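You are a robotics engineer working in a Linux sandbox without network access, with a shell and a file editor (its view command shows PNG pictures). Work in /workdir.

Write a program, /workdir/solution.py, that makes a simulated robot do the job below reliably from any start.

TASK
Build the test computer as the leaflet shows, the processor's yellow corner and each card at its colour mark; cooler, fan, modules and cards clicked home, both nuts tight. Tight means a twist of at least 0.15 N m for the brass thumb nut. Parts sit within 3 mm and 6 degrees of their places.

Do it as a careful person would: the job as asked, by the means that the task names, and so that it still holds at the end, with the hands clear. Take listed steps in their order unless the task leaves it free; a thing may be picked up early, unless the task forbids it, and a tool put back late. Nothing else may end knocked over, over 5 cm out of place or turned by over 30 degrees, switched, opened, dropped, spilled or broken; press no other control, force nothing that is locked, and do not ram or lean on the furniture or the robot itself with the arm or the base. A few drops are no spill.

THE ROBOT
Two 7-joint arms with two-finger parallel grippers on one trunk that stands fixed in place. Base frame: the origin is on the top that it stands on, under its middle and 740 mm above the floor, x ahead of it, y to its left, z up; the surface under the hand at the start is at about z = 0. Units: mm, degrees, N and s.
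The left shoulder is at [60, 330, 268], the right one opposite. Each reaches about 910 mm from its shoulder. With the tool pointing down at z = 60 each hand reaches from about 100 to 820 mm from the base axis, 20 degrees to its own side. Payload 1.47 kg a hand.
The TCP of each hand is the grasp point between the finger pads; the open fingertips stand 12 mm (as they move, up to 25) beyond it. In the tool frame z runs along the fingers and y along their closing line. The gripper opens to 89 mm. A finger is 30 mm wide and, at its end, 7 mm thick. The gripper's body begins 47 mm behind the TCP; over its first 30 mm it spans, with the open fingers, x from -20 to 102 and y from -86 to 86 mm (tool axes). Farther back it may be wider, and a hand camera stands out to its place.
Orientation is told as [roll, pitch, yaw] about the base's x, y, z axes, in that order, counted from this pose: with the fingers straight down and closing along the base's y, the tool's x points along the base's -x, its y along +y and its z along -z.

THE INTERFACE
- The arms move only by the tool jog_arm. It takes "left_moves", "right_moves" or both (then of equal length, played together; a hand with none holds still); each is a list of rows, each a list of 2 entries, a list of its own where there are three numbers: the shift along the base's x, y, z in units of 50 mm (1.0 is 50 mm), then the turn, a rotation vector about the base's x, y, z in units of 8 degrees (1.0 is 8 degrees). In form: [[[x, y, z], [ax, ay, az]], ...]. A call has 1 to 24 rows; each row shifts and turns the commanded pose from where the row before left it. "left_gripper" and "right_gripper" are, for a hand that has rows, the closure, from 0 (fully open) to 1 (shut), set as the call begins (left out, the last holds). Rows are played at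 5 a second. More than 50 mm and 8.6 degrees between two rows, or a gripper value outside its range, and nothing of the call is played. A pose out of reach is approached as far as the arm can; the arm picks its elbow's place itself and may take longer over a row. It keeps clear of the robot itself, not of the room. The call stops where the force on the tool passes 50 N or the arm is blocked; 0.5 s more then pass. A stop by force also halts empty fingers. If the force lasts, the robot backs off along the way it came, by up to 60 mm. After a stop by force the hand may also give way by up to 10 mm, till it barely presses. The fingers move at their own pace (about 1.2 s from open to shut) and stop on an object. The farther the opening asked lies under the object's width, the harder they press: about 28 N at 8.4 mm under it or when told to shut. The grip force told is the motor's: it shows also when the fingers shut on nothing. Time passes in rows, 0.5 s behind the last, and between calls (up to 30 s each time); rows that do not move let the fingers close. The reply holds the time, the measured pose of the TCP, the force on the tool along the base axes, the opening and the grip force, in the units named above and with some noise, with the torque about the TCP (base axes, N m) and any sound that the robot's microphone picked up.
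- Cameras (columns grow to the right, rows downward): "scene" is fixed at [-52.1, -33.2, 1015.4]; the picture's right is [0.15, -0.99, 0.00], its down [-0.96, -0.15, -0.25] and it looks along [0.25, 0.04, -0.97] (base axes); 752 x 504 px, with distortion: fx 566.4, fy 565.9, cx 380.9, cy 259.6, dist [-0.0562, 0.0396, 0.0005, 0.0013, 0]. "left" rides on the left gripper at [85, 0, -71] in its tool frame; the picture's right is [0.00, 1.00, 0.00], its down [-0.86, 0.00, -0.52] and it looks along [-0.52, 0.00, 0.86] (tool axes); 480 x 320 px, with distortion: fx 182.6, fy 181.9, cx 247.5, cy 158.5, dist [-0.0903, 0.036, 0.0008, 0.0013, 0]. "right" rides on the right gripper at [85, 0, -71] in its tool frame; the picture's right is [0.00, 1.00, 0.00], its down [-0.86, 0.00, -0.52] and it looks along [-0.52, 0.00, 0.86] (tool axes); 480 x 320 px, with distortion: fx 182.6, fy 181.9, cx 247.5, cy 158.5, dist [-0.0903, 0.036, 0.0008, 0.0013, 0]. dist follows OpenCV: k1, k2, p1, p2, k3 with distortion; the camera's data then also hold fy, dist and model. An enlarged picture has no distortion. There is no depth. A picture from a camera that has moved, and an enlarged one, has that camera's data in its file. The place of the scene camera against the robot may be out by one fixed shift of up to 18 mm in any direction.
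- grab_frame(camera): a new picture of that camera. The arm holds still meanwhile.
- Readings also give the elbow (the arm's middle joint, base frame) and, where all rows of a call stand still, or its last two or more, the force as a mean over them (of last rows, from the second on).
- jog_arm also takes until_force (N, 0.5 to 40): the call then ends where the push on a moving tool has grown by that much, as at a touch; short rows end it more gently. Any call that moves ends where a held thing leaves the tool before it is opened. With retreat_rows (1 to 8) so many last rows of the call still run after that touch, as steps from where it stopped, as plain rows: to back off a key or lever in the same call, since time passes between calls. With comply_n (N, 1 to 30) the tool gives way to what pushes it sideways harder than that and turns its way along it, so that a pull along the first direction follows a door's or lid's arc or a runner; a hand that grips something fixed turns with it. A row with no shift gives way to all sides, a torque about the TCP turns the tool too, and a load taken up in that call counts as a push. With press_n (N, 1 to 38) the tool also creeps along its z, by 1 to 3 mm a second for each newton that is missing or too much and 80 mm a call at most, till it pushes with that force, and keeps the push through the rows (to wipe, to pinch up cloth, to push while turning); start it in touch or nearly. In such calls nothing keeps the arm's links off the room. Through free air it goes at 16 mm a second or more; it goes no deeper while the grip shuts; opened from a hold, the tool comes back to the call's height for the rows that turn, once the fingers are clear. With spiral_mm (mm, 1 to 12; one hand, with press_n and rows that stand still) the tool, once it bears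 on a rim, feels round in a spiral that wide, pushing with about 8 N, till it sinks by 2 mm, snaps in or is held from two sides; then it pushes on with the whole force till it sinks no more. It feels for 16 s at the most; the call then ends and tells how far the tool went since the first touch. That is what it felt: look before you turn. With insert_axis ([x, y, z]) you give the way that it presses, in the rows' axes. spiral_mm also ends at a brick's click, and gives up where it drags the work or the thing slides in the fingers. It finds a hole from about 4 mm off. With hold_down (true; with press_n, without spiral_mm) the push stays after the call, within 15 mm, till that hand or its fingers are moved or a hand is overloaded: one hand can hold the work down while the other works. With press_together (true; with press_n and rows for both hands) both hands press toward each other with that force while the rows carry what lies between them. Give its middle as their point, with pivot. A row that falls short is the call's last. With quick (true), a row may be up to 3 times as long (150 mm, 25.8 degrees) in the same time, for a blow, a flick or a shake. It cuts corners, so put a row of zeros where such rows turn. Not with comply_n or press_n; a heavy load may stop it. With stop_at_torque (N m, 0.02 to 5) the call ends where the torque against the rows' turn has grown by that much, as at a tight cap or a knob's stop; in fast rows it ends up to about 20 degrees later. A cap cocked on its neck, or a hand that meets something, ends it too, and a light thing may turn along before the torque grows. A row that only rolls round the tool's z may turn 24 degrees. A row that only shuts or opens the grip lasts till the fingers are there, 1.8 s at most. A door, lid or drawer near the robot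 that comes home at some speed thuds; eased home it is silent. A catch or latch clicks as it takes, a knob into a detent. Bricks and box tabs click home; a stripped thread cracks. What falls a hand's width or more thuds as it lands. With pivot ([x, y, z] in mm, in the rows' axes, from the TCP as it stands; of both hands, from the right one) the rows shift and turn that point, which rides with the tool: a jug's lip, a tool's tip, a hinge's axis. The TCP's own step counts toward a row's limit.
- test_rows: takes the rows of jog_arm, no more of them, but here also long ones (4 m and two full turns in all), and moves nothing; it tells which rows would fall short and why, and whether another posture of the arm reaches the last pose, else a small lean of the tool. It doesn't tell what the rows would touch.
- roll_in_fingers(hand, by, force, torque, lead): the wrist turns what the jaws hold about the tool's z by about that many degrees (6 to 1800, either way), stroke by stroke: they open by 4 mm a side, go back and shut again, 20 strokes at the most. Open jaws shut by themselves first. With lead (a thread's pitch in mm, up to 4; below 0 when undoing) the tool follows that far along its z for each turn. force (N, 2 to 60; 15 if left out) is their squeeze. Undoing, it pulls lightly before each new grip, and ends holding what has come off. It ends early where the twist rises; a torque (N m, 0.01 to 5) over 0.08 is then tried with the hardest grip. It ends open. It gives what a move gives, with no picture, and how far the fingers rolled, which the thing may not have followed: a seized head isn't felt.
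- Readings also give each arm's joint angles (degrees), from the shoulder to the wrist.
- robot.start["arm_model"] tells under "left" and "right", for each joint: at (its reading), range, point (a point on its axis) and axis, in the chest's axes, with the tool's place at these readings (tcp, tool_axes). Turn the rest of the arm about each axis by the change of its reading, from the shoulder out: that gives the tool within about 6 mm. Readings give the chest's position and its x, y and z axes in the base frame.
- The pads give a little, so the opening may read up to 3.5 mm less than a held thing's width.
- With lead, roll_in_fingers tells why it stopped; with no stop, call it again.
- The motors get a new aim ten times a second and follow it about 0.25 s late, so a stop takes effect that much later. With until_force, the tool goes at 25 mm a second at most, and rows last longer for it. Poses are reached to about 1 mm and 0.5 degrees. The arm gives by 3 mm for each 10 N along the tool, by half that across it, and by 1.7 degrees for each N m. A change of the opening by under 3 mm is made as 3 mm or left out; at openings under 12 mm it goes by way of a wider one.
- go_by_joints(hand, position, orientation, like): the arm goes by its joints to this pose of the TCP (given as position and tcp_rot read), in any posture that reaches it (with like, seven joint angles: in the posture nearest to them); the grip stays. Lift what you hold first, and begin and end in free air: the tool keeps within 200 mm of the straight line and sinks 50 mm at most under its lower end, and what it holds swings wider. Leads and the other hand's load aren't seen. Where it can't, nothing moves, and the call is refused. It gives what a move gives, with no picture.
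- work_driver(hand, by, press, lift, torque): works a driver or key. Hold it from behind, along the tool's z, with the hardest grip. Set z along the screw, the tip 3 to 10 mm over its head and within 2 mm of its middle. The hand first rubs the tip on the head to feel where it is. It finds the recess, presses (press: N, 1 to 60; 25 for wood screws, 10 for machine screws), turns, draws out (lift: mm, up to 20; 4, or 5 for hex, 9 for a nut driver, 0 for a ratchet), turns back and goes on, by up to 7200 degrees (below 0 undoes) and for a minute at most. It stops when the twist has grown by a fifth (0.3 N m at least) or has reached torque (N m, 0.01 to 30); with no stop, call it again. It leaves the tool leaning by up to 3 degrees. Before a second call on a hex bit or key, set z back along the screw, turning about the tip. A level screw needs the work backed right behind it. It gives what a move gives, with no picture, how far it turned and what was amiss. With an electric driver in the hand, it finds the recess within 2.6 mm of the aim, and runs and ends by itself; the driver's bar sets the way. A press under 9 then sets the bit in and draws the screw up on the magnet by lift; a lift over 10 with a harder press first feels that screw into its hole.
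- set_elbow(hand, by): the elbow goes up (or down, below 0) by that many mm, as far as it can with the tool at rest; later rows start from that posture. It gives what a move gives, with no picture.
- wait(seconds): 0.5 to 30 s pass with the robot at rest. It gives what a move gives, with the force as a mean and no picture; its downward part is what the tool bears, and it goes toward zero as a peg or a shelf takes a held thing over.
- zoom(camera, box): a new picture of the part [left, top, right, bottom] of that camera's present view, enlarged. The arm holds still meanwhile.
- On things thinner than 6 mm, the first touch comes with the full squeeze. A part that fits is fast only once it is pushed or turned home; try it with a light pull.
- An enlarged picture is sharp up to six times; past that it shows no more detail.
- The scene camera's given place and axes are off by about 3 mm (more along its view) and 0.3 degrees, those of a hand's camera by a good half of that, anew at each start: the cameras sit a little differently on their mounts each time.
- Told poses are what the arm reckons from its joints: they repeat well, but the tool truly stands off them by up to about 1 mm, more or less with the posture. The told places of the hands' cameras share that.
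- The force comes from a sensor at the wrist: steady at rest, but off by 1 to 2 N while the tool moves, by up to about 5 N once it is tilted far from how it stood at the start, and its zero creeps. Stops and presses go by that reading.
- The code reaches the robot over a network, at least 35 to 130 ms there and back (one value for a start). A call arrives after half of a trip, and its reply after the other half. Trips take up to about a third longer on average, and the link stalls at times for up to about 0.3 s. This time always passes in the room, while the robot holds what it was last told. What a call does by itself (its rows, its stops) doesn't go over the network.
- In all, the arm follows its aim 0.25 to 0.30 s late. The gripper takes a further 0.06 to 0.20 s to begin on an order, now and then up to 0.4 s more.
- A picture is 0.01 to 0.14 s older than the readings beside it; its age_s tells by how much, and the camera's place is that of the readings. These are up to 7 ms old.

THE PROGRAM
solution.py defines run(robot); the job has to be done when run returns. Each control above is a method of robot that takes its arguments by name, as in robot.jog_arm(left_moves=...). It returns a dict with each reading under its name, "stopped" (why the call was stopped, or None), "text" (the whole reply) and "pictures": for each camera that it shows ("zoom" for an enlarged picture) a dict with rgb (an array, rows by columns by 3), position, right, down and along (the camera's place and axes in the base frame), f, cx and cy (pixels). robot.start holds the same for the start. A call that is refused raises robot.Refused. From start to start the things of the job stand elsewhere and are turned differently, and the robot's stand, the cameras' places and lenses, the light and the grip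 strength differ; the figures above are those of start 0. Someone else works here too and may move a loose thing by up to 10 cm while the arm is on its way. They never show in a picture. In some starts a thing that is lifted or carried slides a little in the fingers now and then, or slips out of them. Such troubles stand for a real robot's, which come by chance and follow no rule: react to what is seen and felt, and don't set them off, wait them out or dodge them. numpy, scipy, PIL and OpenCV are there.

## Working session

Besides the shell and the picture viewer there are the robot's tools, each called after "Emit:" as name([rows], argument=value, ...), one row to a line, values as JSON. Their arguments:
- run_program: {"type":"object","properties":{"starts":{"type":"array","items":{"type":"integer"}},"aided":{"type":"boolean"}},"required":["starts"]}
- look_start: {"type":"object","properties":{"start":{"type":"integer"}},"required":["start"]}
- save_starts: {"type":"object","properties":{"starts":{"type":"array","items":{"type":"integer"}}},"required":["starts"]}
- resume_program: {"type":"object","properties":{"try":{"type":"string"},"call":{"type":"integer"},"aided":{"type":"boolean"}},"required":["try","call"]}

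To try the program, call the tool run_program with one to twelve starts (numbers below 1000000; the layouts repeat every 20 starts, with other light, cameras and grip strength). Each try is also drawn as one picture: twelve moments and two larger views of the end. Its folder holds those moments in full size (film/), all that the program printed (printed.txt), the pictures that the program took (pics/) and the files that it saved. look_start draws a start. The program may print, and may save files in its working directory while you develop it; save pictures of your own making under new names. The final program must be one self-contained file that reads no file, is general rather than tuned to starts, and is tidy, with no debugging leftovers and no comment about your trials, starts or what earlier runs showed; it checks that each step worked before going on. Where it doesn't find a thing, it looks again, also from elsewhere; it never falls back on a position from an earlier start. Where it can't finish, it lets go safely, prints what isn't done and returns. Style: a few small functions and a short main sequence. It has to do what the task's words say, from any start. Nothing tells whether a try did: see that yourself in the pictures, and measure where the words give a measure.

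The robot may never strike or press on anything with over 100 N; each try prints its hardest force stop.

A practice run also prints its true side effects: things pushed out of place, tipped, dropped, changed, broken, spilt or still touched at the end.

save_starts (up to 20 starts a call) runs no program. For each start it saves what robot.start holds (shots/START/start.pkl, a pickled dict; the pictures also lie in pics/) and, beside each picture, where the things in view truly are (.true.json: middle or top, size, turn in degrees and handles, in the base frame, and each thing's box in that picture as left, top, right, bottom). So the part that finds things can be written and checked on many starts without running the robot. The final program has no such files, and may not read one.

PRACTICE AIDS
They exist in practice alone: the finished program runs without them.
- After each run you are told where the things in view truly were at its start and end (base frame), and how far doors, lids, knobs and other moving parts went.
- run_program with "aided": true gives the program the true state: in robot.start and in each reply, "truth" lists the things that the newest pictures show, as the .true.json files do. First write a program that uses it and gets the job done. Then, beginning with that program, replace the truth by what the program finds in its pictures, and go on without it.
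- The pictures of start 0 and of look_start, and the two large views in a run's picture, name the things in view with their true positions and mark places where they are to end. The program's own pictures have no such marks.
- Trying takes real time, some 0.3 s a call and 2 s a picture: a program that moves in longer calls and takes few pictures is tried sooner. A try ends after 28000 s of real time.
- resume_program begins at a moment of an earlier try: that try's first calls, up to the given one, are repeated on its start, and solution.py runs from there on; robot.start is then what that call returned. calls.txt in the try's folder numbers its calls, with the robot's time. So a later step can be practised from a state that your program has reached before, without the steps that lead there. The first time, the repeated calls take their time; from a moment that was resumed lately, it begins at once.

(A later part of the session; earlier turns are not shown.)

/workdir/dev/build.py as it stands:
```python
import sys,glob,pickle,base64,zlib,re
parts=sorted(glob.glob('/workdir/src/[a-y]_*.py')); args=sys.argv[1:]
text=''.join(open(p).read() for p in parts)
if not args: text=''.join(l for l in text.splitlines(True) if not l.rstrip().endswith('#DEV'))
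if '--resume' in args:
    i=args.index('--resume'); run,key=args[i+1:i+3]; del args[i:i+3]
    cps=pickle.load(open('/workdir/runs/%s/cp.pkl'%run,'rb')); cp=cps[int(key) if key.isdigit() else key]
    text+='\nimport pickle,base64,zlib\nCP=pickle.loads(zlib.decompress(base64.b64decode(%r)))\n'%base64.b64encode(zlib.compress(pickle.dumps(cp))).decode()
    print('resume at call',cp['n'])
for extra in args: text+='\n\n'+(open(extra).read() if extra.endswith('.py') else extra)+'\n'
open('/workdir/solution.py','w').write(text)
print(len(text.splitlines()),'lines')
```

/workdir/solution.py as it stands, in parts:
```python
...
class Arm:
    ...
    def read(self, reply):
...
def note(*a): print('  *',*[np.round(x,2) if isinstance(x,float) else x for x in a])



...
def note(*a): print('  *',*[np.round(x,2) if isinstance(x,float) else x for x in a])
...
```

```bash
cd /workdir; cat src/h_taking.py
```

```text
# ---------------------------------------------------------------- taking the parts

LEANS = range(-30, 76, 5)    # about the closing line; above 0 the hand's camera is on the upper side


def holds(arm, width):
    return max(0.87 * width - 2, 0.7) < arm.gap < width + 3


def leaning(heading, roll, lean):
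    """A tool's turn from the bearing and slope of its closing line, and its lean about that line."""
    return frame(turn=(0, 0, heading - 90)) @ frame(turn=(roll, 0, 0)) @ DOWN @ frame(turn=(0, lean, 0))


def pinches(part):
    """Grips across any side of a loose part. The deep, central ones from which it can be righted are worth most."""
    kind, pose, bed, radius = part.kind, part.pose, part.bed, part.shape.radius
    for axis in random.choice(np.flatnonzero(kind.widths), 6000):
        spin = upright(0, 0, 0, random.uniform(0, 360) if part.shape is NUT else 0)
        line, width = (pose @ spin)[:3, axis] * random.choice((-1, 1)), kind.widths[axis]
        askew, lean, tip = random.choice((0, random.uniform(-22, 22))), random.uniform(-32, 65), fingertip(width)
        roll = np.degrees(np.arcsin(line[2].clip(-1, 1))) + askew
        if abs(roll) > 45:
            continue
        tool = frame(apply(pose, kind.core)) @ leaning(np.degrees(np.arctan2(line[1], line[0])), roll, lean)
        tool = tool @ frame((random.normal() * (0.35 * radius + 3), 0, 15 - tip))
        tool = backed(tool, max(bed + 1.5 - lowest(tool, width + 5), 0) + max(random.normal() * 0.4 * radius, 0))
        x, y, z = apply(inv(tool) @ pose, part.shape.hull).T
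        between, pressed = y[(np.abs(x) < 17) & (z < tip + 1)], y[(np.abs(x) < 12) & (z < tip - 2)]
        if len(pressed) and np.ptp(pressed) > 0.8 * width and np.ptp(between) < width + 5 and z.min() > -44:
            grip = inv(pose) @ tool @ frame((0, (between.min() + between.max()) / 2, 0))
            x, _, z = apply(inv(grip), part.shape.middle)
            pitch, sideways = np.degrees([np.arctan2(grip[2, 0], -grip[2, 2]), np.arcsin(grip[2, 1].clip(-1, 1))])
            left = 0 if kind.is_board else max(LEANS[0] - pitch, pitch - 55, abs(sideways))
            worth = 3 * min(tip - z, 12) - abs(x) + 1.5 * x * grip[2, 0] - left - 0.1 * abs(pitch) * (not kind.is_board)
            yield worth - 0.2 * abs(lean) - abs(askew) - 0.5 * abs(roll), grip


def edge_grips(part):
    """Grips across a lying board, level or at its slant, and to one side so that the other hand has room."""
    half, far = -part.kind.core[2], min(38, part.shape.boxes[0, 4] - 11)
    for aside, roll, pitch in itertools.product({-far, -22, 22, far}, (-90, 90), (-90, 90)):
        tips = part.pose @ frame(part.kind.core + (0, aside, 0), (roll, 0, 0)) @ frame(turn=(0, pitch, 0))
        slant, level = tilt_of(tips @ DOWN), upright(*tips[:3, 3], yaw_of(tips @ DOWN)) @ DOWN
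        for worth, pose in (-slant, tips), (5 - slant, raised(level, -half * abs(tips[2, 1]) * (slant > 8))):
            if slant < (45 if pose is tips else 20):
                yield worth + abs(aside) / 2, inv(part.pose) @ pose @ frame((0, 0, -fingertip(2 * half)))


def grips_beside(part, held):
    """The grips for fitting a board that keep clear of a hand that holds it so."""
    hand, fingers = [(held, hand_boxes(part.kind.width_in(held)))], hand_skin(20, 8)
    return [(worth, grip) for worth, grip in part.kind.grips() if distance_to(hand, apply(grip, fingers)).min() > 3]


def room_onward(room, arm, part, grip):
    """The room at the seat for this grip, or for the other hand if the part has to be passed to it."""
    if not is_edgewise(grip):
        return best_seat(room, arm, part, grip)[0]
    return 25 * any(best_seat(room, room.other(arm), part, second)[0] > 0 for _, second in grips_beside(part, grip))


def best_grip(room, part, grips, arms, for_seat=True):
    """The arm, grip and first posture that leave most room at the part, and at its seat if it is to go there."""
    best, pose = (-1e3, None), part.gripped_pose
    for worth, grip in sorted(grips, key=by_worth, reverse=True):
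        if worth < best[0]:
            break
        shut = 5 + 10 * room.hand_room(pose @ grip, part.kind.width_in(grip) + 2, part)
        for arm in arms:
            failures = sum(arm is other and alike(pose @ grip, tool) for other, tool in part.failed)
            most = worth - 0.02 * abs(pose[1, 3] - arm.chain.points[0, 1]) - 12 * failures
            needed = max(25 + best[0] - most, TOO_TIGHT)
            if needed < min(25, shut):
                margin, posture = approach(room, arm, part, pose, grip)
                if for_seat and margin > needed:
                    margin = min(margin, room_onward(room, arm, part, grip))
                if margin > needed:
                    best = most + min(margin, shut, 25) - 25, (arm, grip, posture)
    return best[1]


def reach_for(room, part, arm, grip, posture):
    """Closes in on the part, looking again at each stage, till the fingers are round it."""
    def tool():
        return part.gripped_pose @ grip

    views, deeper = [], 8 * (part.kind.is_board and is_edgewise(grip))    # down till they touch beside a lying board
    note('pick', arm.side, 'tilt', tilt_of(part.pose), 'tool tilt', tilt_of(tool() @ DOWN), 'mid', apply(inv(grip), part.shape.middle)) #DEV
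    arm.travel(posture, above(backed(tool(), 50), part, inv(grip)))
    arm.grip(part.kind.opening_for(grip))
    clear = min(apply(part.pose, part.shape.skin)[:, 2].max() + 12 - lowest(tool(), arm.gap), 50)
    for span, doubt in (40, 3), (5, 1):
        views.append(arm.look(part.middle, part.shape.span + span))
        if not measure_waiting(room, part, views, doubt):
            raise Trouble('it is not where it was')
        arm.glide(backed(tool(), clear), until_force=8)
    arm.glide(backed(tool(), 3), within=0.7, until_force=6)
    if arm.touch(backed(tool(), -deeper)) > 2.5 + deeper:
        raise Trouble('the fingers met something')
    if deeper:
        note('edge', (inv(tool()) @ arm.pose)[:3, 3], arm.force) #DEV
        arm.jog(backed(arm.pose, fingertip(part.kind.width_in(grip)) - fingertip(arm.gap) - 1))


def pick(room, part, arm, grip, posture):
    part.failed.append((arm, part.gripped_pose @ grip))
    reach_for(room, part, arm, grip, posture)
    arm.grip(0)
    if not holds(arm, part.kind.width_in(grip)):
        raise Trouble('the fingers missed it')
    part.failed.pop()
    part.base, part.place = arm, frame((inv(arm.pose) @ part.gripped_pose @ grip)[:3, 3] * (1, 0, 1)) @ inv(grip)


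def free_spots(room, part):
    """Places on the table with much room round them and in easy reach of both hands, each after its worth."""
    spots = MAP[35:115:5, 50:251:5].reshape(-1, 2) @ np.eye(2, 3) + 5 * UP
    free = distance_to(room.obstacles(part), spots) - part.shape.radius
    away = np.linalg.norm(spots[:, None, :2] - [arm.chain.points[0, :2] for arm in room.arms], axis=2)
    worth = np.minimum(free, 70) - 0.3 * np.maximum(np.abs(away - 480) - 170, 0).sum(1) - 1e3 * (free < 15)
    for _ in range(8):
        best = worth.argmax()
        yield worth[best], spots[best] * (1, 1, 0)
        worth[np.linalg.norm(spots - spots[best], axis=1) < 50] -= 100


def lay_down(room, arm, part):
    """Sets the held part on a free place of the table: a board as flat as the hand can, any other as upright."""
    def choices():
        spots = list(free_spots(room, part))
        for lean, roll in itertools.product(LEANS, (0, -40, 40)):
            tool = leaning(90, roll, lean)
            pose = tool @ part.place
            bottom = apply(pose, part.shape.hull)[:, 2].min()
            drop = max(bottom + 1.5 - lowest(tool, arm.gap), 0)
            tilt = np.degrees(np.arccos(min(abs(pose[2, 0]), 1))) if part.kind.is_board else tilt_of(pose)
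            tool = frame(-apply(pose, part.shape.middle) * (1, 1, 0) + (drop - bottom) * UP) @ tool
            for (worth, spot), yaw in itertools.product(spots, range(0, 360, 30)):
                yield worth / 3 - tilt - drop - 0.1 * abs(lean) - 0.4 * abs(roll), upright(*spot, yaw) @ tool

    for _, tool in sorted(choices(), key=by_worth, reverse=True):
        margin, posture = approach(room, arm, part, tool @ part.place, inv(part.place))
        if margin > 12:
            break
    else:
        raise Trouble('there is no room to set it down')
    note('lay', tool[:3, 3], 'tool tilt', tilt_of(tool @ DOWN), 'part tilt', tilt_of(tool @ part.place), 'margin', margin) #DEV
    arm.travel(posture, above(backed(tool, 50), part, part.place))
    if not arm.jog(backed(tool, 25), until_force=6):
        arm.touch(backed(tool, -3), 2.5)
    part.set(part.pose, None)
    arm.grip(arm.gap + 12)
    arm.rise()


def hand_over(room, giver, part):
    """Passes a board that is held by its edges to the other hand, which takes its faces; else lays it down."""
    held, mirror = inv(part.place), giver.chain.mirror
    slant = frame(turn=(-45 * mirror, 0, 0)) @ upright(0, 0, 0, 90 * mirror * np.sign(held[0, 2]))
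    meetings = [upright(340, 0, 290, yaw) @ slant @ held for yaw in (0, -15, 15, -30, 30)]
    margin, meeting = max(((min(giver.posture_for([tool])[1], 20), tool) for tool in meetings), key=by_worth)
    if margin > 0:
        giver.go(meeting)
    choice = margin > 0 and best_grip(room, part, grips_beside(part, held), [room.other(giver)])
    if not choice:
        return lay_down(room, giver, part)
    try:
        pick(room, part, *choice)
        part.ready = True
    except Trouble as trouble:
        print(f'{part.name}: {trouble}')
    idle = room.other(part.base)
    idle.grip(idle.gap + 14)
    idle.jog(idle.aim @ frame((0, 0, -110)), 15)
    idle.park()
    if not part.ready:
        lay_down(room, giver, part)


def pushes(room, part):
    """Pushes that take a loose part toward where there is more room: worth, the tool's pose, and the shift."""
    solids, radius, bed = near(room.obstacles(part) + [TABLE], part.middle, 200), part.shape.radius, part.bed
    points, middle = apply(part.pose, part.shape.skin), part.middle
    funnel = np.concatenate([np.c_[circle(*middle[:2], 0.7 * radius + 8 + height / 2), np.full(12, bed + height)]
                             for height in (4, 25, 50, 80)])
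    for heading in range(0, 360, 15):
        lane = upright(*middle[:2], 0, heading)
        shifts, (x, y, z) = np.arange(0, 51, 5)[:, None] * lane[:3, 0], apply(inv(lane), points).T
        sunk = (distance_to(solids, points + 2.5 * UP + shifts[:, None]) < 0).sum(1)
        shifts = shifts[:np.argmax(np.r_[sunk > sunk[0] + 1, True]) + 1]
        worths = np.minimum(distance_to(solids, funnel + shifts[:, None]), 20).mean(1) + np.arange(len(shifts)) / 4
        worths -= np.linalg.norm(middle + shifts - (330, 0, 0), axis=1) / 20
        for _ in range(60):
            tool = leaning(random.uniform(0, 360), *random.normal(size=2) * (12, 15))
            aside, height = random.normal() * 0.3 * radius, bed + max(0.5, random.uniform(-0.3, 0.8) * (z.max() - bed))
            tool[1:3, 3] = aside - fingertip(0) * tool[1, 2], height - lowest(tool, 0)
            hand, met = apply(tool, hand_skin(0, 30)), (np.abs(y - aside) < 20) & (z > height + 0.5)
            if (met & (np.abs(y - aside) < 8)).any():
                tool[0, 3] = x[met].min() - 2.5 - hand[hand[:, 2] < z.max() + 5, 0].max()
                free = distance_to(solids, apply(lane @ tool, hand_skin(0)) + shifts[:, None]).min(1) > 0
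                steps = np.argmin(np.r_[free, False]) - 1
                if steps > 1:
                    yield worths[steps] - abs(aside) / 10 - tilt_of(tool @ DOWN) / 20, lane @ tool, shifts[steps]


def push(room, part, choices):
    """Makes the best of these pushes for which an arm has room, with its shut fingertips."""
    def untried_worth(choice):
        return choice[0] - 2 * sum(alike(choice[1], tool) for _, tool in part.failed)

    for (_, tool, shift), arm in itertools.product(sorted(choices, key=untried_worth, reverse=True), room.arms):
        way = [above(tool), tool, frame(shift / 2) @ tool, frame(shift) @ tool]
        if all(room.hand_room(pose, 0, part) > 0 for pose in way[1:]):
            posture, margin = arm.posture_for(way)
            if margin > 5:
                break
    else:
        raise Trouble('no hand can get at it')
    note('push', arm.side, shift, 'tool tilt', tilt_of(tool @ DOWN), 'z', lowest(tool, 0) - part.bed) #DEV
    part.failed.append((arm, tool))
    arm.travel(posture, way[0])
    arm.grip(0)
    arm.glide(raised(tool, 10), until_force=6)
    arm.touch(raised(tool, -1.5), 2.5)
    start = arm.pose
    arm.jog(frame(shift) @ arm.aim, 3, until_force=5)
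    arm.jog(frame(-2 * unit(shift)) @ arm.aim)
    part.set(frame((arm.pose - start)[:3, 3] * (1, 1, 0)) @ part.pose, part.base)
    note('pushed', (arm.pose - start)[:3, 3]) #DEV
    arm.rise()


def is_stuck(room, part):
    """Whether a loose part has something over it, or has withstood the last two tries."""
    way = apply(part.pose, part.shape.skin) + np.arange(25, 100, 3)[:, None, None] * UP
    in_slot = part.kind.is_board and tilt_of(part.pose) < 7
    return not in_slot and (len(part.failed) % 3 == 2 or distance_to(room.solids(part), way).min() < -2.5)


def fetch(room, part):
    """Picks the part up, if possible in a grip in which it can be fitted; failing that, pushes it elsewhere."""
    if not part.found:
        search_elsewhere(room, part)
    if part.base is None:
        inspect(room, part)
    wide, is_board = overlook(room), part.kind.is_board
    room.before = room.before or wide
    if part.base is None and is_stuck(room, part):
        return push(room, part, pushes(room, part))
    choice = tilt_of(part.pose) < (60 if is_board else 30) and best_grip(room, part, part.kind.grips(), room.arms)
    part.ready = bool(choice)
    choice = choice or is_board and best_grip(room, part, edge_grips(part), room.arms)
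    choice = choice or best_grip(room, part, pinches(part), room.arms, for_seat=False)
    if not choice:
        return push(room, part, pushes(room, part) if part.base is None else [])
    pick(room, part, *choice)
    part.base.rise()
    if not holds(part.base, part.kind.width_in(choice[1])):
        raise Trouble('it slipped out')


def take(room, part):
    """Gets the part into a hand, in a grip in which it can be fitted; first rights, moves or passes it if need be."""
    for _ in range(9):
        if part.base not in room.arms:
            fetch(room, part)
        elif part.ready:
            return
        elif part.kind.is_board and is_edgewise(inv(part.place)):
            hand_over(room, part.base, part)
        else:
            lay_down(room, part.base, part)
    raise Trouble('it cannot be got into a good grip')
```

```bash
cd /workdir; cat src/i_fitting.py
```

```text
# ---------------------------------------------------------------- fitting the parts

SLIDES = (1.5, 0.3, 1.5, 0.3, 2, 0.3), (4, 0.3, 7, 0.3, 4, 0.3), (5, 0.3, 7, 0.3, 14, 0.3)    # in the fingers
PAD = frame((0, 0, 17))
TWIST = 0.22    # N m, for the nuts


def measure_held(part, views, fingers):
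    """Corrects the part's place in the fingers, where it may have slid."""
    best, weights = Match(None, SURE - 0.05, 0), (1, 0.03, 1, 8, 1, 0.03) if part.kind.is_board else 1
    for doubt in SLIDES:
        match = fit(part.shape, views, Guess(fingers @ part.place, fingers @ PAD, np.array(doubt) * weights), [])
        best = match if match.share > best.share + 0.05 else best
        if best.share > 0.75:
            break
    if best.pose is None:
        raise Trouble('it is not seen in the fingers')
    part.place = inv(fingers) @ best.pose
    if part.kind.is_board:
        tilt = np.degrees(np.arcsin(part.place[1, 2]))
        note('tilt', tilt) #DEV
        part.place = PAD @ frame(turn=(-tilt, 0, 0)) @ inv(PAD) @ part.place


def show(room, arm, part):
    """Shows a board to the other hand's camera, since its own sees it edge on; a card's colour tells its seat."""
    mirror = arm.chain.mirror
    arm.go(upright(330, 30 * mirror, 290, 180 - 17.4 * mirror) @ DOWN)
    view = room.other(arm).look(apply(arm.pose, (0, 0, 28)), part.shape.radius + 15)
    fingers, share, _ = fit(FINGER_BACKS, [view], Guess(arm.pose, arm.pose, (1.5, 0.01, 1.5, 0.01, 0.01, 0.01)), [])
    if share < SURE:
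        raise Trouble('the fingers are not to be seen')
    view.hand = [(fingers, hand_boxes(arm.gap))]
    measure_held(part, [view], fingers)
    if part.shape is CARD:
        pose, faces = fingers @ part.place, np.mgrid[-1:2:2, -50:51:10, -54:0:6].reshape(3, -1).T
        part.seat = room.marks[main_colour([view], apply(pose, faces), [(pose, CARD.boxes)])]


def stud_offset(room, arm, part):
    """By how much the part's stud, or the one nearer to the camera, stands off its place on the chassis."""
    tips = [room.chassis.pose @ upright(*stud, 118) for stud in STUDS if abs(stud[0] - part.seat[0]) < 100]
    tip = min(tips, key=lambda tip: np.linalg.norm((tip - arm.pose @ arm.mount)[:3, 3]))
    pose, share, _ = fit(STUD, [arm.look(tip[:3, 3], 25)], Guess(tip, tip, (1.5, 1.5, 0.2, 0.01, 0.01, 0.01)), [])
    return frame((inv(tip) @ pose)[:3, 3] * (share > 0.6))


def line_up(room, arm, part, aside):
    """Brings the part to just over its seat, measuring both on the way; gives the seat, and the tool's pose for it."""
    def seated():
        return room.chassis.pose @ seat @ inv(part.place) @ frame((0, aside, 0))

    def measure_both(views, doubt):
        shown = sum(len(view.edges(CHASSIS, room.chassis.pose, room.solids(room.chassis))[0]) for view in views)
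        if (shown > 40 or len(views) > 1) and not measure(room, room.chassis, views, doubt):
            raise Trouble('the chassis is not where it was')
        if not part.kind.is_board:
            measure_held(part, [arm.look(part.middle, part.shape.span + 10)] if len(views) > 1 else views, arm.pose)

    if part.kind.is_board:
        show(room, arm, part)
    margin, posture, seat = best_seat(room, arm, part, inv(part.place))
    note('seat', margin, yaw_of(seat)) #DEV
    if margin < 2 * TOO_TIGHT:
        if not part.kind.is_board:
            lay_down(room, arm, part)
        raise Trouble('its seat cannot be reached in this grip')
    arm.travel(posture, above(backed(seated(), 50), part, part.place))
    measure_both(*arm.look_twice(apply(room.chassis.pose, part.seat), 110), (2.5, 2.5, 1.5, 0.1, 0.1, 1))
    if part.shape in (BAR, NUT):
        seat = stud_offset(room, arm, part) @ seat
    arm.glide(above(seated(), part, part.place), within=2)
    arm.glide(raised(seated(), part.kind.entry + 10), until_force=8)
    measure_both([arm.look(apply(room.chassis.pose, part.seat), 75)], (0.3, 0.3, 0.2, 0.05, 0.05, 0.1))
    arm.glide(raised(seated(), part.kind.entry + 2), within=0.5, until_force=6)
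    return seat, seated()


def click_in(arm, part, seated):
    """Presses the part home, and with it what has come loose under it. Pins that do not slip in are felt in."""
    height = arm.touch(raised(seated, -4)) - 4
    note('touch', height) #DEV
    if height > 4 and not part.kind.is_board:
        arm.press(12, 12, comply_n=1)
        note('pressed', (inv(seated) @ arm.pose)[:3, 3]) #DEV
        if arm.pose[2, 3] > seated[2, 3] + 3.5:
            arm.feel_round()
        arm.relax()
        arm.jog(frame((arm.pose - seated)[:3, 3]) @ seated)
        note('felt', (inv(seated) @ arm.pose)[:3, 3]) #DEV
    arm.bear_down(part.kind.force, seated[2, 3] - 4, 6 * part.kind.is_board)
    arm.ease()
    note('press', arm.room.clicks, (inv(seated) @ arm.pose)[:3, 3]) #DEV
    return arm.room.clicks > 0


def feel_in(arm, part, seated):
    """Lowers the part till it, or the fingers, come to rest; tries a little to the side while it sits on a rim."""
    for x, y in (0, 0), *circle(0, 0, 1.2, 4), *circle(0, 0, 2.2, 8):
        arm.glide(frame((x, y, part.kind.entry + 2)) @ seated, 4, within=0.5)
        height = arm.touch(frame((x, y, -4)) @ seated) - 4
        note('touch', height) #DEV
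        if height < 7.5:
            arm.ease()
            return True
    return False


def start_thread(arm, part, seated):
    """Feels the nut onto its stud and turns it under a light push; a light pull shows whether the thread took it."""
    unloaded = arm.force
    height = arm.touch(raised(seated, 0))
    arm.feel_round()
    note('touch', height, 'sank to', (inv(seated) @ arm.pose)[:3, 3]) #DEV
    start = arm.aim
    arm.twist(STROKE, press_n=6)
    arm.relax()
    arm.jog(raised(arm.aim, 3), 1)
    note('pull', arm.force - unloaded) #DEV
    if unloaded[2] - arm.force[2] < 3:
        return False
    arm.ease()
    arm.grip(part.kind.width + 10)
    arm.jog(start)
    return True


def put(room, part):
    """Puts the held part in its place and lets go of it."""
    arm, insert = part.base, click_in if part.kind.force else start_thread if part.shape is NUT else feel_in
    for aside in (0, 1.3, -1.3) if part.kind.is_board else (0, 0):    # a board may stand on the lip of its slot
        seat, seated = line_up(room, arm, part, aside)
        if insert(arm, part, seated):
            part.base, part.place = room.chassis, seat
            arm.grip(part.kind.width + 8)
            return arm
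        arm.rise()
    if not part.kind.is_board:
        lay_down(room, arm, part)
    raise Trouble('it did not go in')


def return_to(room, part):
    """Brings a hand back over a part that is on its seat; its fingers go round a nut."""
    _, grip = next(part.kind.grips())
    _, posture, seat, arm = max(((*best_seat(room, arm, part, grip), arm) for arm in room.arms), key=by_worth)
    arm.travel(posture, above(backed(room.chassis.pose @ seat @ grip, 50), part, inv(grip)))
    if part.shape is NUT:
        part.place = seat
        if not measure(room, part, *arm.look_twice(part.middle, 45), (2, 2, 4, 0.3, 0.3, 0.1)):
            part.lose()
            raise Trouble('it is not on its stud')
        reach_for(room, part, arm, raised(grip, 3), posture)
        part.place = seat
    return arm


def tighten(part, arm):
    """Runs the nut down its stud, stroke by stroke, till it bears the twist without turning."""
    start = upright(*arm.pose[:2, 3], part.pose[2, 3] + 6.5 + fingertip(part.kind.width), yaw_of(arm.pose @ DOWN)) @ DOWN
    for _ in range(30):
        arm.glide(start, within=2)
        arm.yield_through([STILL] * 4, gap=0, comply_n=2)
        tight = holds(arm, part.kind.width) and arm.twist(STROKE, stop_at_torque=TWIST)
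        note('T', arm.reply[arm.side + '_wrist_torque']) #DEV
        arm.play([STILL], part.kind.width + 8)
        if tight:
            return
    raise Trouble('it does not get tight')


def nudges(room, part):
    """Pushes on the lid of a processor that lies on the rim of its socket, from the side on which it rides up."""
    wanted = part.seat - part.place[:3, 3] + 30 * part.place[:3, 2]
    for heading, turn in itertools.product(range(0, 360, 90), (0, 180)):
        way = upright(0, 0, 0, heading)[:3, 0]
        tips = frame(apply(part.place, -23.5 * way + 3 * UP)) @ leaning(heading + turn, 0, 0)
        shift = way * (5 + max((part.seat - part.place[:3, 3]) @ way, 0))
        yield wanted @ way, room.chassis.pose @ raised(tips, fingertip(0)), room.chassis.pose[:3, :3] @ shift


def check_seat(room, part, arm):
    """Measures a part that has been let go against the chassis, from the same two places."""
    for _ in range(5):
        arm.grip(OPEN)
        wide, close = arm.look_twice(part.middle, 110, part.shape.span + 15)
        seen = measure(room, room.chassis, wide, (1, 1, 0.3, 0.05, 0.05, 0.5))
        seen = seen and measure(room, part, close, (2.5, 2.5, 1.5, 2, 2, 2))
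        off, most_off, most_tilt = part.place[:3, 3] - part.seat, *((2, 1.6) if part.shape is PROCESSOR else (3, 3))
        note('check', off, tilt_of(part.place), yaw_of(part.place)) #DEV
        if seen and np.abs(off[:2]).max() < most_off and abs(off[2]) < 2 and tilt_of(part.place) < most_tilt:
            return
        if not seen or part.shape is not PROCESSOR:
            break
        push(room, part, nudges(room, part))
    if part.shape is not NUT:
        part.set(part.pose, None)
    raise Trouble('it does not sit right')
```

```bash
cd /workdir; cat dev/x7.py; cat dev/sum.py; cat dev/g3.py; ls runs/051_start160 | head; grep -n "PLANS" solution.py | head -3
```

```text
LAYOUTS={0: (233.0, 53.0), 1: (226.0, 115.0), 2: (333.0, 66.0), 3: (267.0, 17.0), 4: (232.0, 54.0), 5: (292.0, 73.0), 6: (206.0, 74.0), 7: (199.0, 128.0), 8: (194.0, 29.0), 9: (241.0, -71.0), 10: (301.0, 25.0), 11: (343.0, 6.0), 12: (196.0, 111.0), 13: (245.0, 77.0), 14: (330.0, 65.0), 15: (306.0, 13.0), 16: (331.0, 23.0), 17: (227.0, 46.0), 18: (264.0, 16.0), 19: (303.0, 21.0)}
def note(*a): print('  *',*[np.round(x,2) if isinstance(x,float) else x for x in a])
_install,_survey,_overlook,_rise,_travel=install,survey,overlook,Arm.rise,Arm.travel
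def survey(room):
    _survey(room); k='s%d'%_G['n']; checkpoint(room,k); note('surveyed',k,[p.name for p in room.parts if not p.found])
def overlook(room):
    w=_overlook(room); _G['cp']['wide%d'%_G['n']]={a.side:_keep(v) for a,v in w.items()}; return w
def install(room,part):
    k=room.parts.index(part)
    if _G.get('k')!=k:
        _G['k']=k; print('==',k,part.name,'call',_G['n']); checkpoint(room,k if k not in _G['cp'] else 'p%d'%_G['n'])
    _install(room,part)
def _drop(arm,how):
    part=arm.load(); k=part and arm.room.parts.index(part); D=globals().get('DROP',{})
    if D.get(k,'')[:1]==how and part.ready:
        spec=D.pop(k); note('DROP',spec); return float(spec[1:] or 0)
def _let(arm):
    arm.grip(arm.gap+14); arm.call('wait',seconds=1); arm.grip(0); raise Trouble('dropped on purpose')
def rise(arm):
    h=_drop(arm,'l')
    if h: arm.jog(raised(arm.aim,h),10); arm.jog(frame((3,3,0))@arm.aim); _let(arm)
    _rise(arm)
def travel(arm,posture,goal):
    f=_drop(arm,'t') if arm.load() and (not arm.load().kind.is_board or abs(arm.aim[2,3]-290)<1) else None
    if f:
        p=arm.joints+(posture-arm.joints)*f; pose=arm.chain.tools(p[None])[0]; _travel(arm,p,pose); _let(arm)
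    _travel(arm,posture,goal)
Arm.rise,Arm.travel=rise,travel
def run(robot):
    global DROP
    if 'PLANS' in globals():
        c=[t['centre'] for t in robot.start['truth'] if 'chassis' in t['name']]
        DROP=PLANS.get(min(LAYOUTS,key=lambda l:np.linalg.norm(np.subtract(LAYOUTS[l],c[0][:2]))),{}) if c else {}
    robot=Log(robot); t0=_tm.time(); left=[]
    try:
        room,resumed=make_room(robot); print('== - start call',_G['n'])
        todo=[p for k,p in enumerate(room.parts) if not p.done and k not in globals().get('SKIP',()) and k<=globals().get('LAST',99)]
        if 'PLANS' in globals():
            todo=[p for k,p in enumerate(room.parts) if k in DROP]
            for name in KINDS:
                if not persist(room,[p for p in todo if p.name==name]):
                    finish(room)
                    if name=='cooler': break
        else: all(persist(room,[p for p in todo if p.name==name]) for name in KINDS)
        left=[room.parts.index(p) for p in todo if not p.done]; finish(room)
    except Exception: _tb.print_exc(); left.append('crash')
    _save(); print('RESULT',left or 'built','real %.0f cpu %.0f'%(_tm.time()-t0,_tm.process_time()),*['%s %d/%.0f'%(k[:3],*v) for k,v in _G['time'].items()],' '*1700+'.')
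import sys,re,glob
pre=sys.argv[1] if len(sys.argv)>1 else sorted(glob.glob('runs/*'))[-1][5:8]
only=sys.argv[2] if len(sys.argv)>2 else None   # 'bad' = only parts with trouble, or regex of part heads
for d in sorted(glob.glob('runs/%s*'%pre)):
    out=''; strokes=0
    for l in open(d+'/printed.txt'):
        l=re.sub(r"stops so far: \d+, the hardest at \d+ N( \| )?","",l.rstrip("\n")); t=l.strip()
        if t in('','.'): continue
        if l.startswith('=='): out+='\n@'+l[3:].replace('memory module','mem').replace(' call ','#')+':'; continue
        if l.startswith('RESULT'): out+='\n@'+t[:120].strip(); continue
        m=re.match(r'fit#(\d+) (\S+) ([\d.]+) \[(.*)\]',t)
        if m:
            v=[float(x) for x in m[4].split()]; big=max(map(abs,v))
            out+=' %s%d'%(m[2][0]+m[2][-1].lower(),round(100*float(m[3])))+('(#%s %s)'%(m[1],','.join('%.0f'%x for x in v)) if (big>4.5 or float(m[3])<.5) and m[2]!='?' else ''); continue
        m=re.match(r'#(\d+) (\d+)s (\w+) (\w) (.*)',t)
        if m:
            if "'gripper': 1.0}" in t: out+=' [g%s]'%(re.search(r' g([\d.]+)',t)[1])
            ex=re.split(r' g[\d.]+/\d+ ?(?:\[[^\]]*\])? ?',t)[-1].strip()
            ex=re.sub(r'stopped in row \d+ \(\w+ hand\): the force on the tool changed by as much[^|]*','' if "'force': 4" in t or "'force': 2.5" in t else 'TOUCH',ex).replace('heard: snap','').replace('; the commanded pose is now the measured one','').strip(' |')
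            if ex: out+=' <#%s %s>'%(m[1],ex[:150])
            continue
        t=re.sub(r'\s+',' ',t); t=re.sub(r'(\d\.\d)\d+',r'\1',t) if not t.startswith(('* T','rec')) else t
        t=t.replace(', ',',').replace('[ ','[').replace(' ]',']').replace('. ',' ').replace('.]',']')
        if t.startswith('* T '): out+=' T%.0f'%(100*float(t.strip(']').split(',')[-1])); continue
        if t.startswith('* surveyed'): out=re.sub(r'( (\?\?|[A-Z][a-z])\d+)+(?=( rec#.*)?$)','',out)
        out+=' '+(t[2:] if t.startswith('*') else '{%s}'%t if t.startswith('rec') else '\n   !! '+t+'\n     ')[:400]
    out=re.sub(r'( \[g2[23]\.[0-9]\] T-?[0-9]+){2,}',' T..',out); out=re.sub(r' <#\d+ [^>]*(torque|spiral|sank|twist|felt|press)[^>]*>','',out)
    blocks=out.split('\n@')
    if only=='bad': blocks=[b for b in blocks if '!!' in b or '<#' in b or b.startswith('RESULT')]
    elif only: blocks=[b for b in blocks if re.match(only,b) or b.startswith('RESULT')]
    print('#####',d[5:],'\n'.join(b[:int(sys.argv[3]) if len(sys.argv)>3 else 2500] for b in blocks))
from dv import *
ims=[]
for spec in sys.argv[1:]:
    run,names=spec.split(':'); F=fits(run+'*')
    for name in names.split(','):
      for k,f in enumerate(F):
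        if name=='rec' and 'place' in f or f['name']==name or name==str(k):
            for d in f['views']:
                v=viewof(d); im=draw(v,[(shape_of(f['name']),f['pose'])],2,f['solids'])
                cv2.putText(im,'%s %d %s %.2f t%.0f'%(run[-3:],k,f['name'],f['share'],tilt_of(f['pose'])),(3,20),0,.7,(255,255,0),2); ims.append(im)
if len(ims)>4: ims=[cv2.resize(im,None,fx=2/3,fy=2/3,interpolation=cv2.INTER_AREA) for im in ims]
montage(ims[:12],2 if len(ims)<=4 else 3,'v/a.png')
calls.txt
cp.pkl
film
film.png
fits.pkl
pics
printed.txt
solution.py
2033:    if 'PLANS' in globals():
2035:        DROP=PLANS.get(min(LAYOUTS,key=lambda l:np.linalg.norm(np.subtract(LAYOUTS[l],c[0][:2]))),{}) if c else {}
2040:        if 'PLANS' in globals():
```

```bash
cd /workdir; for s in 160 162 163; do python3 dev/sum.py 051_start$s bad 3500; done
```

```text
##### 051_start160 0 processor#34: pick left tilt 0.0 tool tilt 0.0 mid [-0 0 18.7] Pr94 Pr85 [g44.9] DROP l20 [g0.0] 
   !! processor: dropped on purpose
      Cs85 Cr66 Cr90 Cr61 Fn90 Rr66 My86 My80 Cd84 Cd76 Cd77 Br69 Nt91 Nt93 {rec#63 PROCESSOR 0.76 x1 [226 -190 16] tilt 1} surveyed s76 [] {rec#64 PROCESSOR 0.94 x2 [228 -193 22] tilt 0} pick right tilt 0.0 tool tilt 0.0 mid [-0 0 18.7] Pr92 Pr77 [g44.9] seat 11.6 0.0 Cs88 Pr67 Pr74 Pr74 Cs79 Pr77 touch 5.7 Cs91 Pr84 check [-0.3 -0.2 -1.1] 0.6 -0.1
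1 cooler#131: {rec#75 COOLER 0.25 x2 [145 -96 43] tilt 90} {rec#76 COOLER 0.30 x2 [152 -100 24] tilt 5} pick left tilt 0.0 tool tilt 0.0 mid [-0 0 11.5] Cr79 Cr78 [g52.0] DROP l20 [g12.0] 
   !! cooler: dropped on purpose
      Cs84 Cr73 Cr91 Fn89 Rr66 My87 My86 Cd91 Cd77 Cd86 Br68 Nt90 Nt97 {rec#92 COOLER 0.23 x1 [171 -93 34] tilt 5} {rec#93 COOLER 0.28 x1 [164 -89 30] tilt 5} {rec#94 COOLER 0.05 x1 [331 -292 46] tilt 90} {rec#95 COOLER 0.24 x1 [157 -77 43] tilt 108} surveyed s184 [] {rec#96 COOLER 0.35 x2 [157 -87 21] tilt 2} {rec#97 COOLER 0.35 x2 [157 -87 21] tilt 6} pick left tilt 0.0 tool tilt 0.0 mid [-0 0 11.5] Cr59 Cr43(#99 -0,-0,-0,-0,-0,0) <#204 TOUCH> 
   !! cooler: the left hand met something
      Cs83 Cr70 Cr90 Fn92 Rr69 My90 My79 Cd95 Cd76 Cd88 Br68 Nt90 Nt93 {rec#113 COOLER 0.21 x1 [170 -92 34] tilt 5} {rec#114 COOLER 0.25 x1 [171 -98 42] tilt 114} {rec#115 COOLER 0.06 x1 [333 -275 47] tilt 81} {rec#116 COOLER 0.28 x1 [168 -73 46] tilt 109} surveyed s231 [] {rec#117 COOLER 0.25 x2 [174 -75 57] tilt 110} {rec#118 COOLER 0.20 x2 [173 -86 38] tilt 7} pick right tilt 110.4 tool tilt 17.4 mid [25.9 -0 7.6] Cr65 Cr36(#120 -0,-0,-0,-0,-0,-0) 
   !! cooler: it is not where it was
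      Cs84 Cr67 Cr90 Fn91 Rr66 My90 My82 Cd91 Cd76 Cd85 Br68 Nt89 Nt99 {rec#134 COOLER 0.24 x1 [176 -107 49] tilt 21} {rec#135 COOLER 0.25 x1 [168 -101 45] tilt 114} {rec#136 COOLER 0.27 x1 [172 -74 46] tilt 107} {rec#137 COOLER 0.14 x1 [332 -207 39] tilt 81} surveyed s276 [] {rec#138 COOLER 0.25 x2 [171 -87 37] tilt 7} {rec#139 COOLER 0.24 x2 [170 -87 35] tilt 6} push left [48.3 12.9 0] tool tilt 7.7 z 11.9 [g0.0] pushed [45.3 13.1 0] {rec#140 COOLER 0.35 x2 [209 -72 43] tilt 119} {rec#141 COOLER 0.29 x2 [211 -74 46] tilt 119} push right [43.3 -25 0] tool tilt 4.3 z 23.6 [g0.0] pushed [40.8 -25.3 0.3] {rec#142 COOLER 0.21 x2 [222 -80 31] tilt 5} {rec#143 COOLER 0.16 x2 [223 -78 32] tilt 174} pick right tilt 0.0 tool tilt 0.5 mid [23.1 -0 7.5] Cr20(#144 -0,-1,-0,0,0,1) 
   !! cooler: it is not where it was
      Cs82 Cr70 Cr91 Fn82 Rr68 My91 My73 Cd92 Cd76 Cd84 Br70 Nt91 Nt92 {rec#158 COOLER 0.25 x1 [221 -89 43] tilt 7} {rec#159 COOLER 0.28 x1 [210 -83 29] tilt 168} {rec#160 COOLER 0.08 x1 [333 -283 47] tilt 81} {rec#161 COOLER 0.06 x1 [222 -55 30] tilt 173} surveyed s355 [] {rec#162 COOLER 0.21 x2 [207 -78 47] tilt 77} {rec#163 COOLER 0.20 x2 [206 -79 47] tilt 77} push right [48.3 12.9 0] tool tilt 1.2 z 53.3 [g0.0] pushed [45.9 13 -0.3] {rec#164 COOLER 0.22 x2 [230 -85 51] tilt 19} {rec#165 COOLER 0.21 x2 [271 32 46] tilt 99} pick left tilt 19.0 tool tilt 16.4 mid [-28.9 -0 8.5] Cr19(#166 0,-1,-0,-0,0,-0) 
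   !! cooler: it is not where it was
      Cs81 Cr76(#168 5,1,-3,-0,0,-0) Cr93 Fn83 Rr80 My76(#172 5,0,0,0,0,0) My81 Cd91 Cd74 Cd84 Br68 Nt86 Nt95 {rec#180 COOLER 0.29 x1 [216 -84 32] tilt 7} {rec#181 COOLER 0.28 x1 [210 -83 30] tilt 169} {rec#182 COOLER 0.06 x1 [212 -80 24] tilt 176} surveyed s414 [] {rec#183 COOLER 0.23 x2 [204 -81 23] tilt 163} {rec#184 COOLER 0.26 x2 [205 -80 19] tilt 169} push right [17.6 -17.6 0] tool tilt 5.1 z 44.7 [g0.0] <#431 TOUCH> pushed [4.2 -3.4 1.3] {rec#185 COOLER 0.31 x2 [207 -72 30] tilt 117} {rec#186 COOLER 0.35 x2 [204 -72 30] tilt 118} push right [43.4 -11.6 0] tool tilt 10.2 z 53.1 [g0.0] pushed [41.4 -11.1 -0.1] {rec#187 COOLER 0.32 x2 [205 -81 20] tilt 161} {rec#188 COOLER 0.32 x2 [205 -81 20] tilt 159} push right [17.3 -10 0] tool tilt 2.1 z 28.2 [g0.0] pushed [16.2 -9 -0.5] {rec#189 COOLER 0.13 x2 [213 -79
RESULT [1, 2] real 4659 cpu 1448 zoo 271/184 go_ 148/289 jog 241/197 wai 20/9
##### 051_start162 3 regulator#30: pick right tilt 0.9 tool tilt 0.0 mid [0 4.2 32.5] Rr92 Rr70 [g1.6] DROP l20 [g0.0] 
   !! regulator: dropped on purpose
      Cs84 Cr77 Cr94 Pr97 Cr80 Fn38(#50 0,-1,-0,0,-0,-0) Fn74(#51 -6,4,-0,-0,0,-0) My88 My78 Cd67 Cd79 Cd83 Br68 Nt80 Nt70 {rec#60 REGULATOR 0.65 x1 [398 -315 12] tilt 107} surveyed s73 [] {rec#61 REGULATOR 0.71 x2 [395 -317 14] tilt 107} pick right tilt 107.4 tool tilt 17.4 mid [22 0 28.0] Rr55(#62 1,5,-0,0,-0,-0) Rr54 edge [0.4 -0.2 0.8] [-0.3 0.4 1.1] [g0.0] 
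   !! regulator: the fingers missed it
      Cs85 Cr80 Cr94 Pr95 Cr80 Fn38(#69 6,-4,-0,-0,0,-0) Fn73 My87 My83 Cd69 Cd78 Cd82 Br68 Nt89 Nt65 {rec#79 REGULATOR 0.67 x1 [398 -319 12] tilt 106} surveyed s121 [] {rec#80 REGULATOR 0.72 x2 [396 -321 14] tilt 108} pick right tilt 107.6 tool tilt 17.6 mid [22 -0 28.0] Rr60 Rr70 edge [-0.1 -0.4 0.1] [0.1 0.5 1.4] [g0.0] 
   !! regulator: the fingers missed it
      Cs84 Cr80 Cr96 Pr95 Cr79 Fn38(#88 6,-4,-0,-0,-0,-0) Fn71 My91 My83 Cd74 Cd79 Cd82 Br69 Nt82 Nt73 {rec#98 REGULATOR 0.65 x1 [397 -324 12] tilt 107} surveyed s170 [] {rec#99 REGULATOR 0.64 x2 [393 -326 12] tilt 106} push right [0 50 0] tool tilt 7.6 z 12.3 [g0.0] <#187 TOUCH> pushed [0.6 41.4 0.2] {rec#100 REGULATOR 0.71 x2 [399 -290 13] tilt 107} pick right tilt 106.8 tool tilt 45.8 mid [-30.6 0.1 11.8] Rr86 Rr74 [g60.0] lay [119.4 -120.1 31.7] tool tilt 30.0 part tilt 90.9 margin 31.1 {rec#103 REGULATOR 0.70 x2 [144 -119 3] tilt 95} pick left tilt 95.3 tool tilt 0.0 mid [21.9 0.3 28.1] Rr69 Rr52 edge [-0.1 0.2 8.1] [0.1 0.5 -0.2] [g19.6] 
   !! regulator: the fingers missed it
      Cs85 Cr81 Cr96 Pr95 Cr78 Fn38(#111 7,-2,-0,-0,0,0) Fn75 My87 My86 Cd87 Cd78 Cd82 Br71 Nt87 Nt71 {rec#121 REGULATOR 0.68 x1 [162 -127 8] tilt 104} surveyed s269 [] {rec#122 REGULATOR 0.74 x2 [157 -125 3] tilt 112} pick right tilt 112.5 tool tilt 22.5 mid [22 -0 28.0] Rr69 Rr64 edge [-0.3 -0.2 -1.5] [-0.5 1.3 1.1] [g0.0] 
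   !! regulator: the fingers missed it
      Cs83 Cr77 Cr94 Pr95 Cr80 Fn34(#130 5,-5,-0,-0,-0,0) Fn71 My86 My86 Cd88 Cd78 Cd83 Br70 Nt84 Nt67 {rec#140 REGULATOR 0.66 x1 [164 -130 14] tilt 104} surveyed s320 [] {rec#141 REGULATOR 0.76 x2 [156 -125 4] tilt 107} push left [48.3 12.9 0] tool tilt 1.6 z 0.5 [g0.0] pushed [45.8 12.9 0.1] {rec#142 REGULATOR 0.71 x2 [194 -125 2] tilt 97} pick right tilt 97.4 tool tilt 0.0 mid [22.1 0.5 27.2] Rr66 Rr47(#144 -0,0,0,0,0,0) edge [-0.2 0.2 7.7] [0 0.7 0.2] [g22.8] 
   !! regulator: the fingers missed it
      Cs84 Cr80 Cr94 Pr95 Cr78 Fn46(#150 6,-4,-0,-0,0,0) My83 My83 Cd87 Cd79 Cd83 Br73 Nt85 Nt72 {rec#159 REGULATOR 0.68 x1 [213 -130 11] tilt 103} surveyed s387 [] {rec#160 REGULATOR 0.70 x2 [210 -128 13] tilt 106} pick right tilt 106.3 tool tilt 0.0 mid [-22.1 -1.1 21.2] Rr50(#161 -3,5,-0,0,0,0) Rr47(#162 -0,-0,-2,0,0,-0) edge [0.1 0.4 3.0] [-0.1 0.8 1] [g40.4] <#412 heard: thud | stopped (right hand): the held thing left the tool> 
   !! regulator: the right arm was stopped on its way
     
4 mem#418: pick right tilt 8.7 tool tilt 8.7 mid [-0 0 18.2] My90 My58 [g3.6] DROP l20 [g1.2] 
   !! memory module: dropped on purpose
      Cs84 Cr77 Cr97 Pr95 Cr80 Fn42(#170 -4,-0,0,-0,0,-1) My86 Cd89 Cd79 Cd82 Br72 Nt46(#176 -1,-0,-0,0,-0,0) Nt70 {rec#178 REGULATOR 0.15 x1 [232 -46 33] tilt 76} {rec#179 REGULATOR 0.53 x1 [242 -263 29] tilt 1} surveyed s459 [] Fs84 My21(#181 -1,0,-0,-0,1,0) My84(#182 -1,-0,14,-1,0,0) tilt -1.3 seat 35.0 -90.0 Cs78 Cs63 touch 4.1 press 1 [-2.1 0.9 0.5]
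5 mem#479: pick right tilt 8.2 tool tilt 8.2 mid [32.6 0 12.6] My56 My27(#186 -0,0,-0,-0,-0,-0) 
   !! memory module: it is not where it was
      Cs89 Cr87 Cr94 Pr95 Cr79 Fn38(#192 -0,-0,0,-0,0,0) Fn73(#193 -7,4,-0,-0,-0,0) surveyed s514 [] pick right tilt 8.6 tool tilt 8.6 mid [-32.2 -0 12.8] My56 My30(#203 -0,-0,-0,0,-3,-0) 
   !! memory module: it is not where it was
      Cs89 Cr87 Cr97 Pr95 Cr79 Fn43(#209 6,-4,-0,-0,0,0) surveyed s546 [] pick left tilt 8.3 tool tilt 8.4 mid [-33.2 -0 18.1] My73 My46(#219 -0,-0,-0,0,-0,-0) <#556 TOUCH> 
   !! memory module: the left hand met something
      Cs90 Cr97 Cr94 Pr94 Cr79 Fn36(#225 -0,-1,0,-0,0,0) Fn76(#226 -6,4,-0,-0,0,0) surveyed s582 [] pick right tilt 7.2 tool tilt 13.3 mid [-45.3 -0.1 14.0] My54 My32(#236 -0,-0,-0,0,0,-0) 
   !! memory module: it is not where it was
      surveyed s615 [] pick right tilt 2.2 tool tilt 40.0 mid [-7.0 0 39.6] My81(#251 7,-1,-0,0,6,0) My81 [g3.6] DROP l70 [g0.0] 
   !! memory module: dropped on purpose
      Cs90 Cr95 Cr93 Pr95 Cr79 Fn70 Rr38(#259 -1,-2,0,0,-0,3) Rr56 Cd85 Cd77 Cd80 Br68 Nt82 Nt66 {rec#267 MEMORY 0.55 x1 [223 -225 25] tilt 20} surveyed s658 [] {rec#268 MEMORY 0.42 x2 [208 -219 14] tilt 45} pick right tilt 45.2 tool tilt 29.3 mid [14.8 1.8 23.6] My39(#269 3,-2,-0,0,0,1) 
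   !! memory module: it is not where it was
     
RESULT [3, 5] real 3599 cpu 716 zoo 321/168 go_ 127/205 jog 203/170 wai 33/14
##### 051_start163 6 card#27: pick left tilt 0.8 tool tilt 0.0 mid [-6.1 -6.7 40.3] Cd75 Cd74 [g1.7] DROP l20 [g1.7] 
   !! card: dropped on purpose
      Cs81 Cr76 Cr97 Pr95 Cr82 Fn44(#46 1,-0,-0,-0,-0,0) surveyed s67 [] Fs94 Cd38(#56 -1,0,3,-6,-0,0) Cd77(#57 -1,0,15,-2,1,-0) tilt -2.1 seat 35.0 0.0 Cs91 Cs90 touch 6.8 press 1 [0.2 -2.0 1.3]
7 card#89: pick left tilt 2.0 tool tilt 0.0 mid [-6.1 -6.7 40.3] Cd73 Cd76 [g1.7] DROP l70 [g0.0] 
   !! card: dropped on purpose
      Cs79 Cr78 Cr96 Pr95 Cr81 Fn42(#67 -0,-0,0,0,-0,-0) Rr89 My83 My84 Cd68 Br70 Nt80 Nt90 {rec#75 CARD 0.68 x1 [360 325 49] tilt 122} surveyed s134 []
8 card#134: pick left tilt 2.1 tool tilt 0.0 mid [-6.1 -6.7 45.3] Cd66 Cd68 [g1.7] DROP l20 [g0.0] 
   !! card: dropped on purpose
      Cs80 Cr78 Cr86 Pr97 Cr80 Fn44(#83 0,0,0,0,0,-0) Rr89 My82 My84 Cd61 Br43(#88 -0,-1,-0,-0,-0,0) Nt82 Nt92 {rec#91 CARD 0.53 x1 [327 263 31] tilt 67} surveyed s175 [] {rec#92 CARD 0.63 x2 [355 316 24] tilt 87} push left [5 -8.6 0] tool tilt 6.1 z 16.2 [g0.0] pushed [4.6 -7.2 0.1] {rec#93 CARD 0.67 x2 [355 314 23] tilt 85} push left [12.5 -21.6 0] tool tilt 8.5 z 23.3 [g0.0] pushed [11.5 -20.3 -0.5] {rec#94 CARD 0.70 x2 [355 315 20] tilt 87} push left [12.9 -48.3 0] tool tilt 42.2 z 7.3 [g0.0] pushed [12.8 -45.6 0] {rec#95 CARD 0.63 x2 [355 315 20] tilt 87} push right [9.6 2.5 0] tool tilt 7.5 z 19.5 [g0.0] pushed [8 1.5 0.2] {rec#96 CARD 0.59 x2 [355 314 21] tilt 92} push left [-7.0 -7.0 0] tool tilt 6.6 z 10.4 [g0.0] pushed [-5.3 -5.7 -0.5] {rec#97 CARD 0.64 x2 [354 313 21] tilt 85} push left [-35.3 -35.3 0] tool tilt 31.2 z 3.1 [g0.0] pushed [-34.1 -34.3 0] {rec#98 CARD 0.65 x2 [354 313 22] tilt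 86} push left [-7.5 -12.9 0] tool tilt 10.1 z 17.8 [g0.0] pushed [-5.1 -11.4 -0.1] {rec#99 CARD 0.68 x2 [354 314 21] tilt 86} push left [-25.9 -15 0] tool tilt 22.3 z 16.2 [g0.0] pushed [-25 -15.2 -0.1] {rec#100 CARD 0.71 x2 [354 314 23] tilt 87} push right [7.5 12.9 0] tool tilt 8.3 z 14.8 [g0.0] pushed [6 11 0.2] 
   !! card: it cannot be got into a good grip
      Cs80 Cr77 Cr87 Pr95 Cr81 Fn45(#106 -0,-0,0,-0,-0,-0) Rr89 My83 My80 Cd59(#110 -1,-2,-0,-0,-0,5) Br47(#111 -0,-1,-0,-0,-0,0) Nt81 Nt86 {rec#114 CARD 0.62 x1 [345 318 29] tilt 73} surveyed s374 []
7 card#374: {rec#115 CARD 0.43 x2 [344 323 25] tilt 93} pick left tilt 93.3 tool tilt 0.0 mid [44.4 2.8 23.5] Cd65 Cd59 edge [-1.0 0.3 -1.1] [0 1.2 0.8] [g0.0] <#396 stopped in row 1 (left hand): the held thing left the tool> 
   !! card: the fingers missed it
      Cs80 Cr78 Cr79 Pr95 Cr81 Fn45(#123 0,0,0,-0,0,-0) Rr89 My82 My82 Cd70(#127 1,5,-0,0,0,2) Br48(#128 -0,-0,-0,-0,-0,-0) Nt82 Nt88 {rec#131 CARD 0.73 x1 [357 317 18] tilt 76} surveyed s421 [] {rec#132 CARD 0.37 x2 [358 329 39] tilt 79} pick left tilt 79.1 tool tilt 16.5 mid [31.8 -3.2 25.3] Cd54(#133 1,-5,0,0,0,0) Cd38(#134 -0,-0,-1,0,0,-0) 
   !! card: it is not where it was
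      Cs80 Cr77 Cr78 Pr95 Cr82 Fn43(#140 -0,0,0,-0,-0,0) Rr87 My74 My83 Cd70 Br48(#145 0,0,-0,-0,-0,-0) Nt82 Nt89 {rec#148 CARD 0.75 x1 [357 317 27] tilt 71} surveyed s462 []
8 card#462: {rec#149 CARD 0.41 x2 [348 323 34] tilt 86} pick left tilt 85.8 tool tilt 0.0 mid [32.1 2.7 13.2] Cd43(#150 -1,-1,-0,0,0,-1) Cd46(#151 -0,-0,0,-0,0,-0) edge [0.2 -0.1 7.9] [0.1 0.4 -0.4] [g69.6] <#486 stopped in row 5 (left hand): the held thing left the tool> 
   !! card: the left hand met something
     
RESULT [7, 8] real 3166 cpu 567 zoo 189/99 go_ 106/202 jog 185/180 wai 19/9
```

```bash
cd /workdir; cp solution.py v/sol_051.py; rm -rf v/src_c14; cp -r src v/src_c14; python3 dev/build.py; python3 -c "
import ast;s=open('solution.py').read();ast.parse(s);print(len(s.splitlines()), 'note(' in s, 'truth' in s)"; cp solution.py v/sol_052.py
```

```text
1919 lines
1919 False False
```

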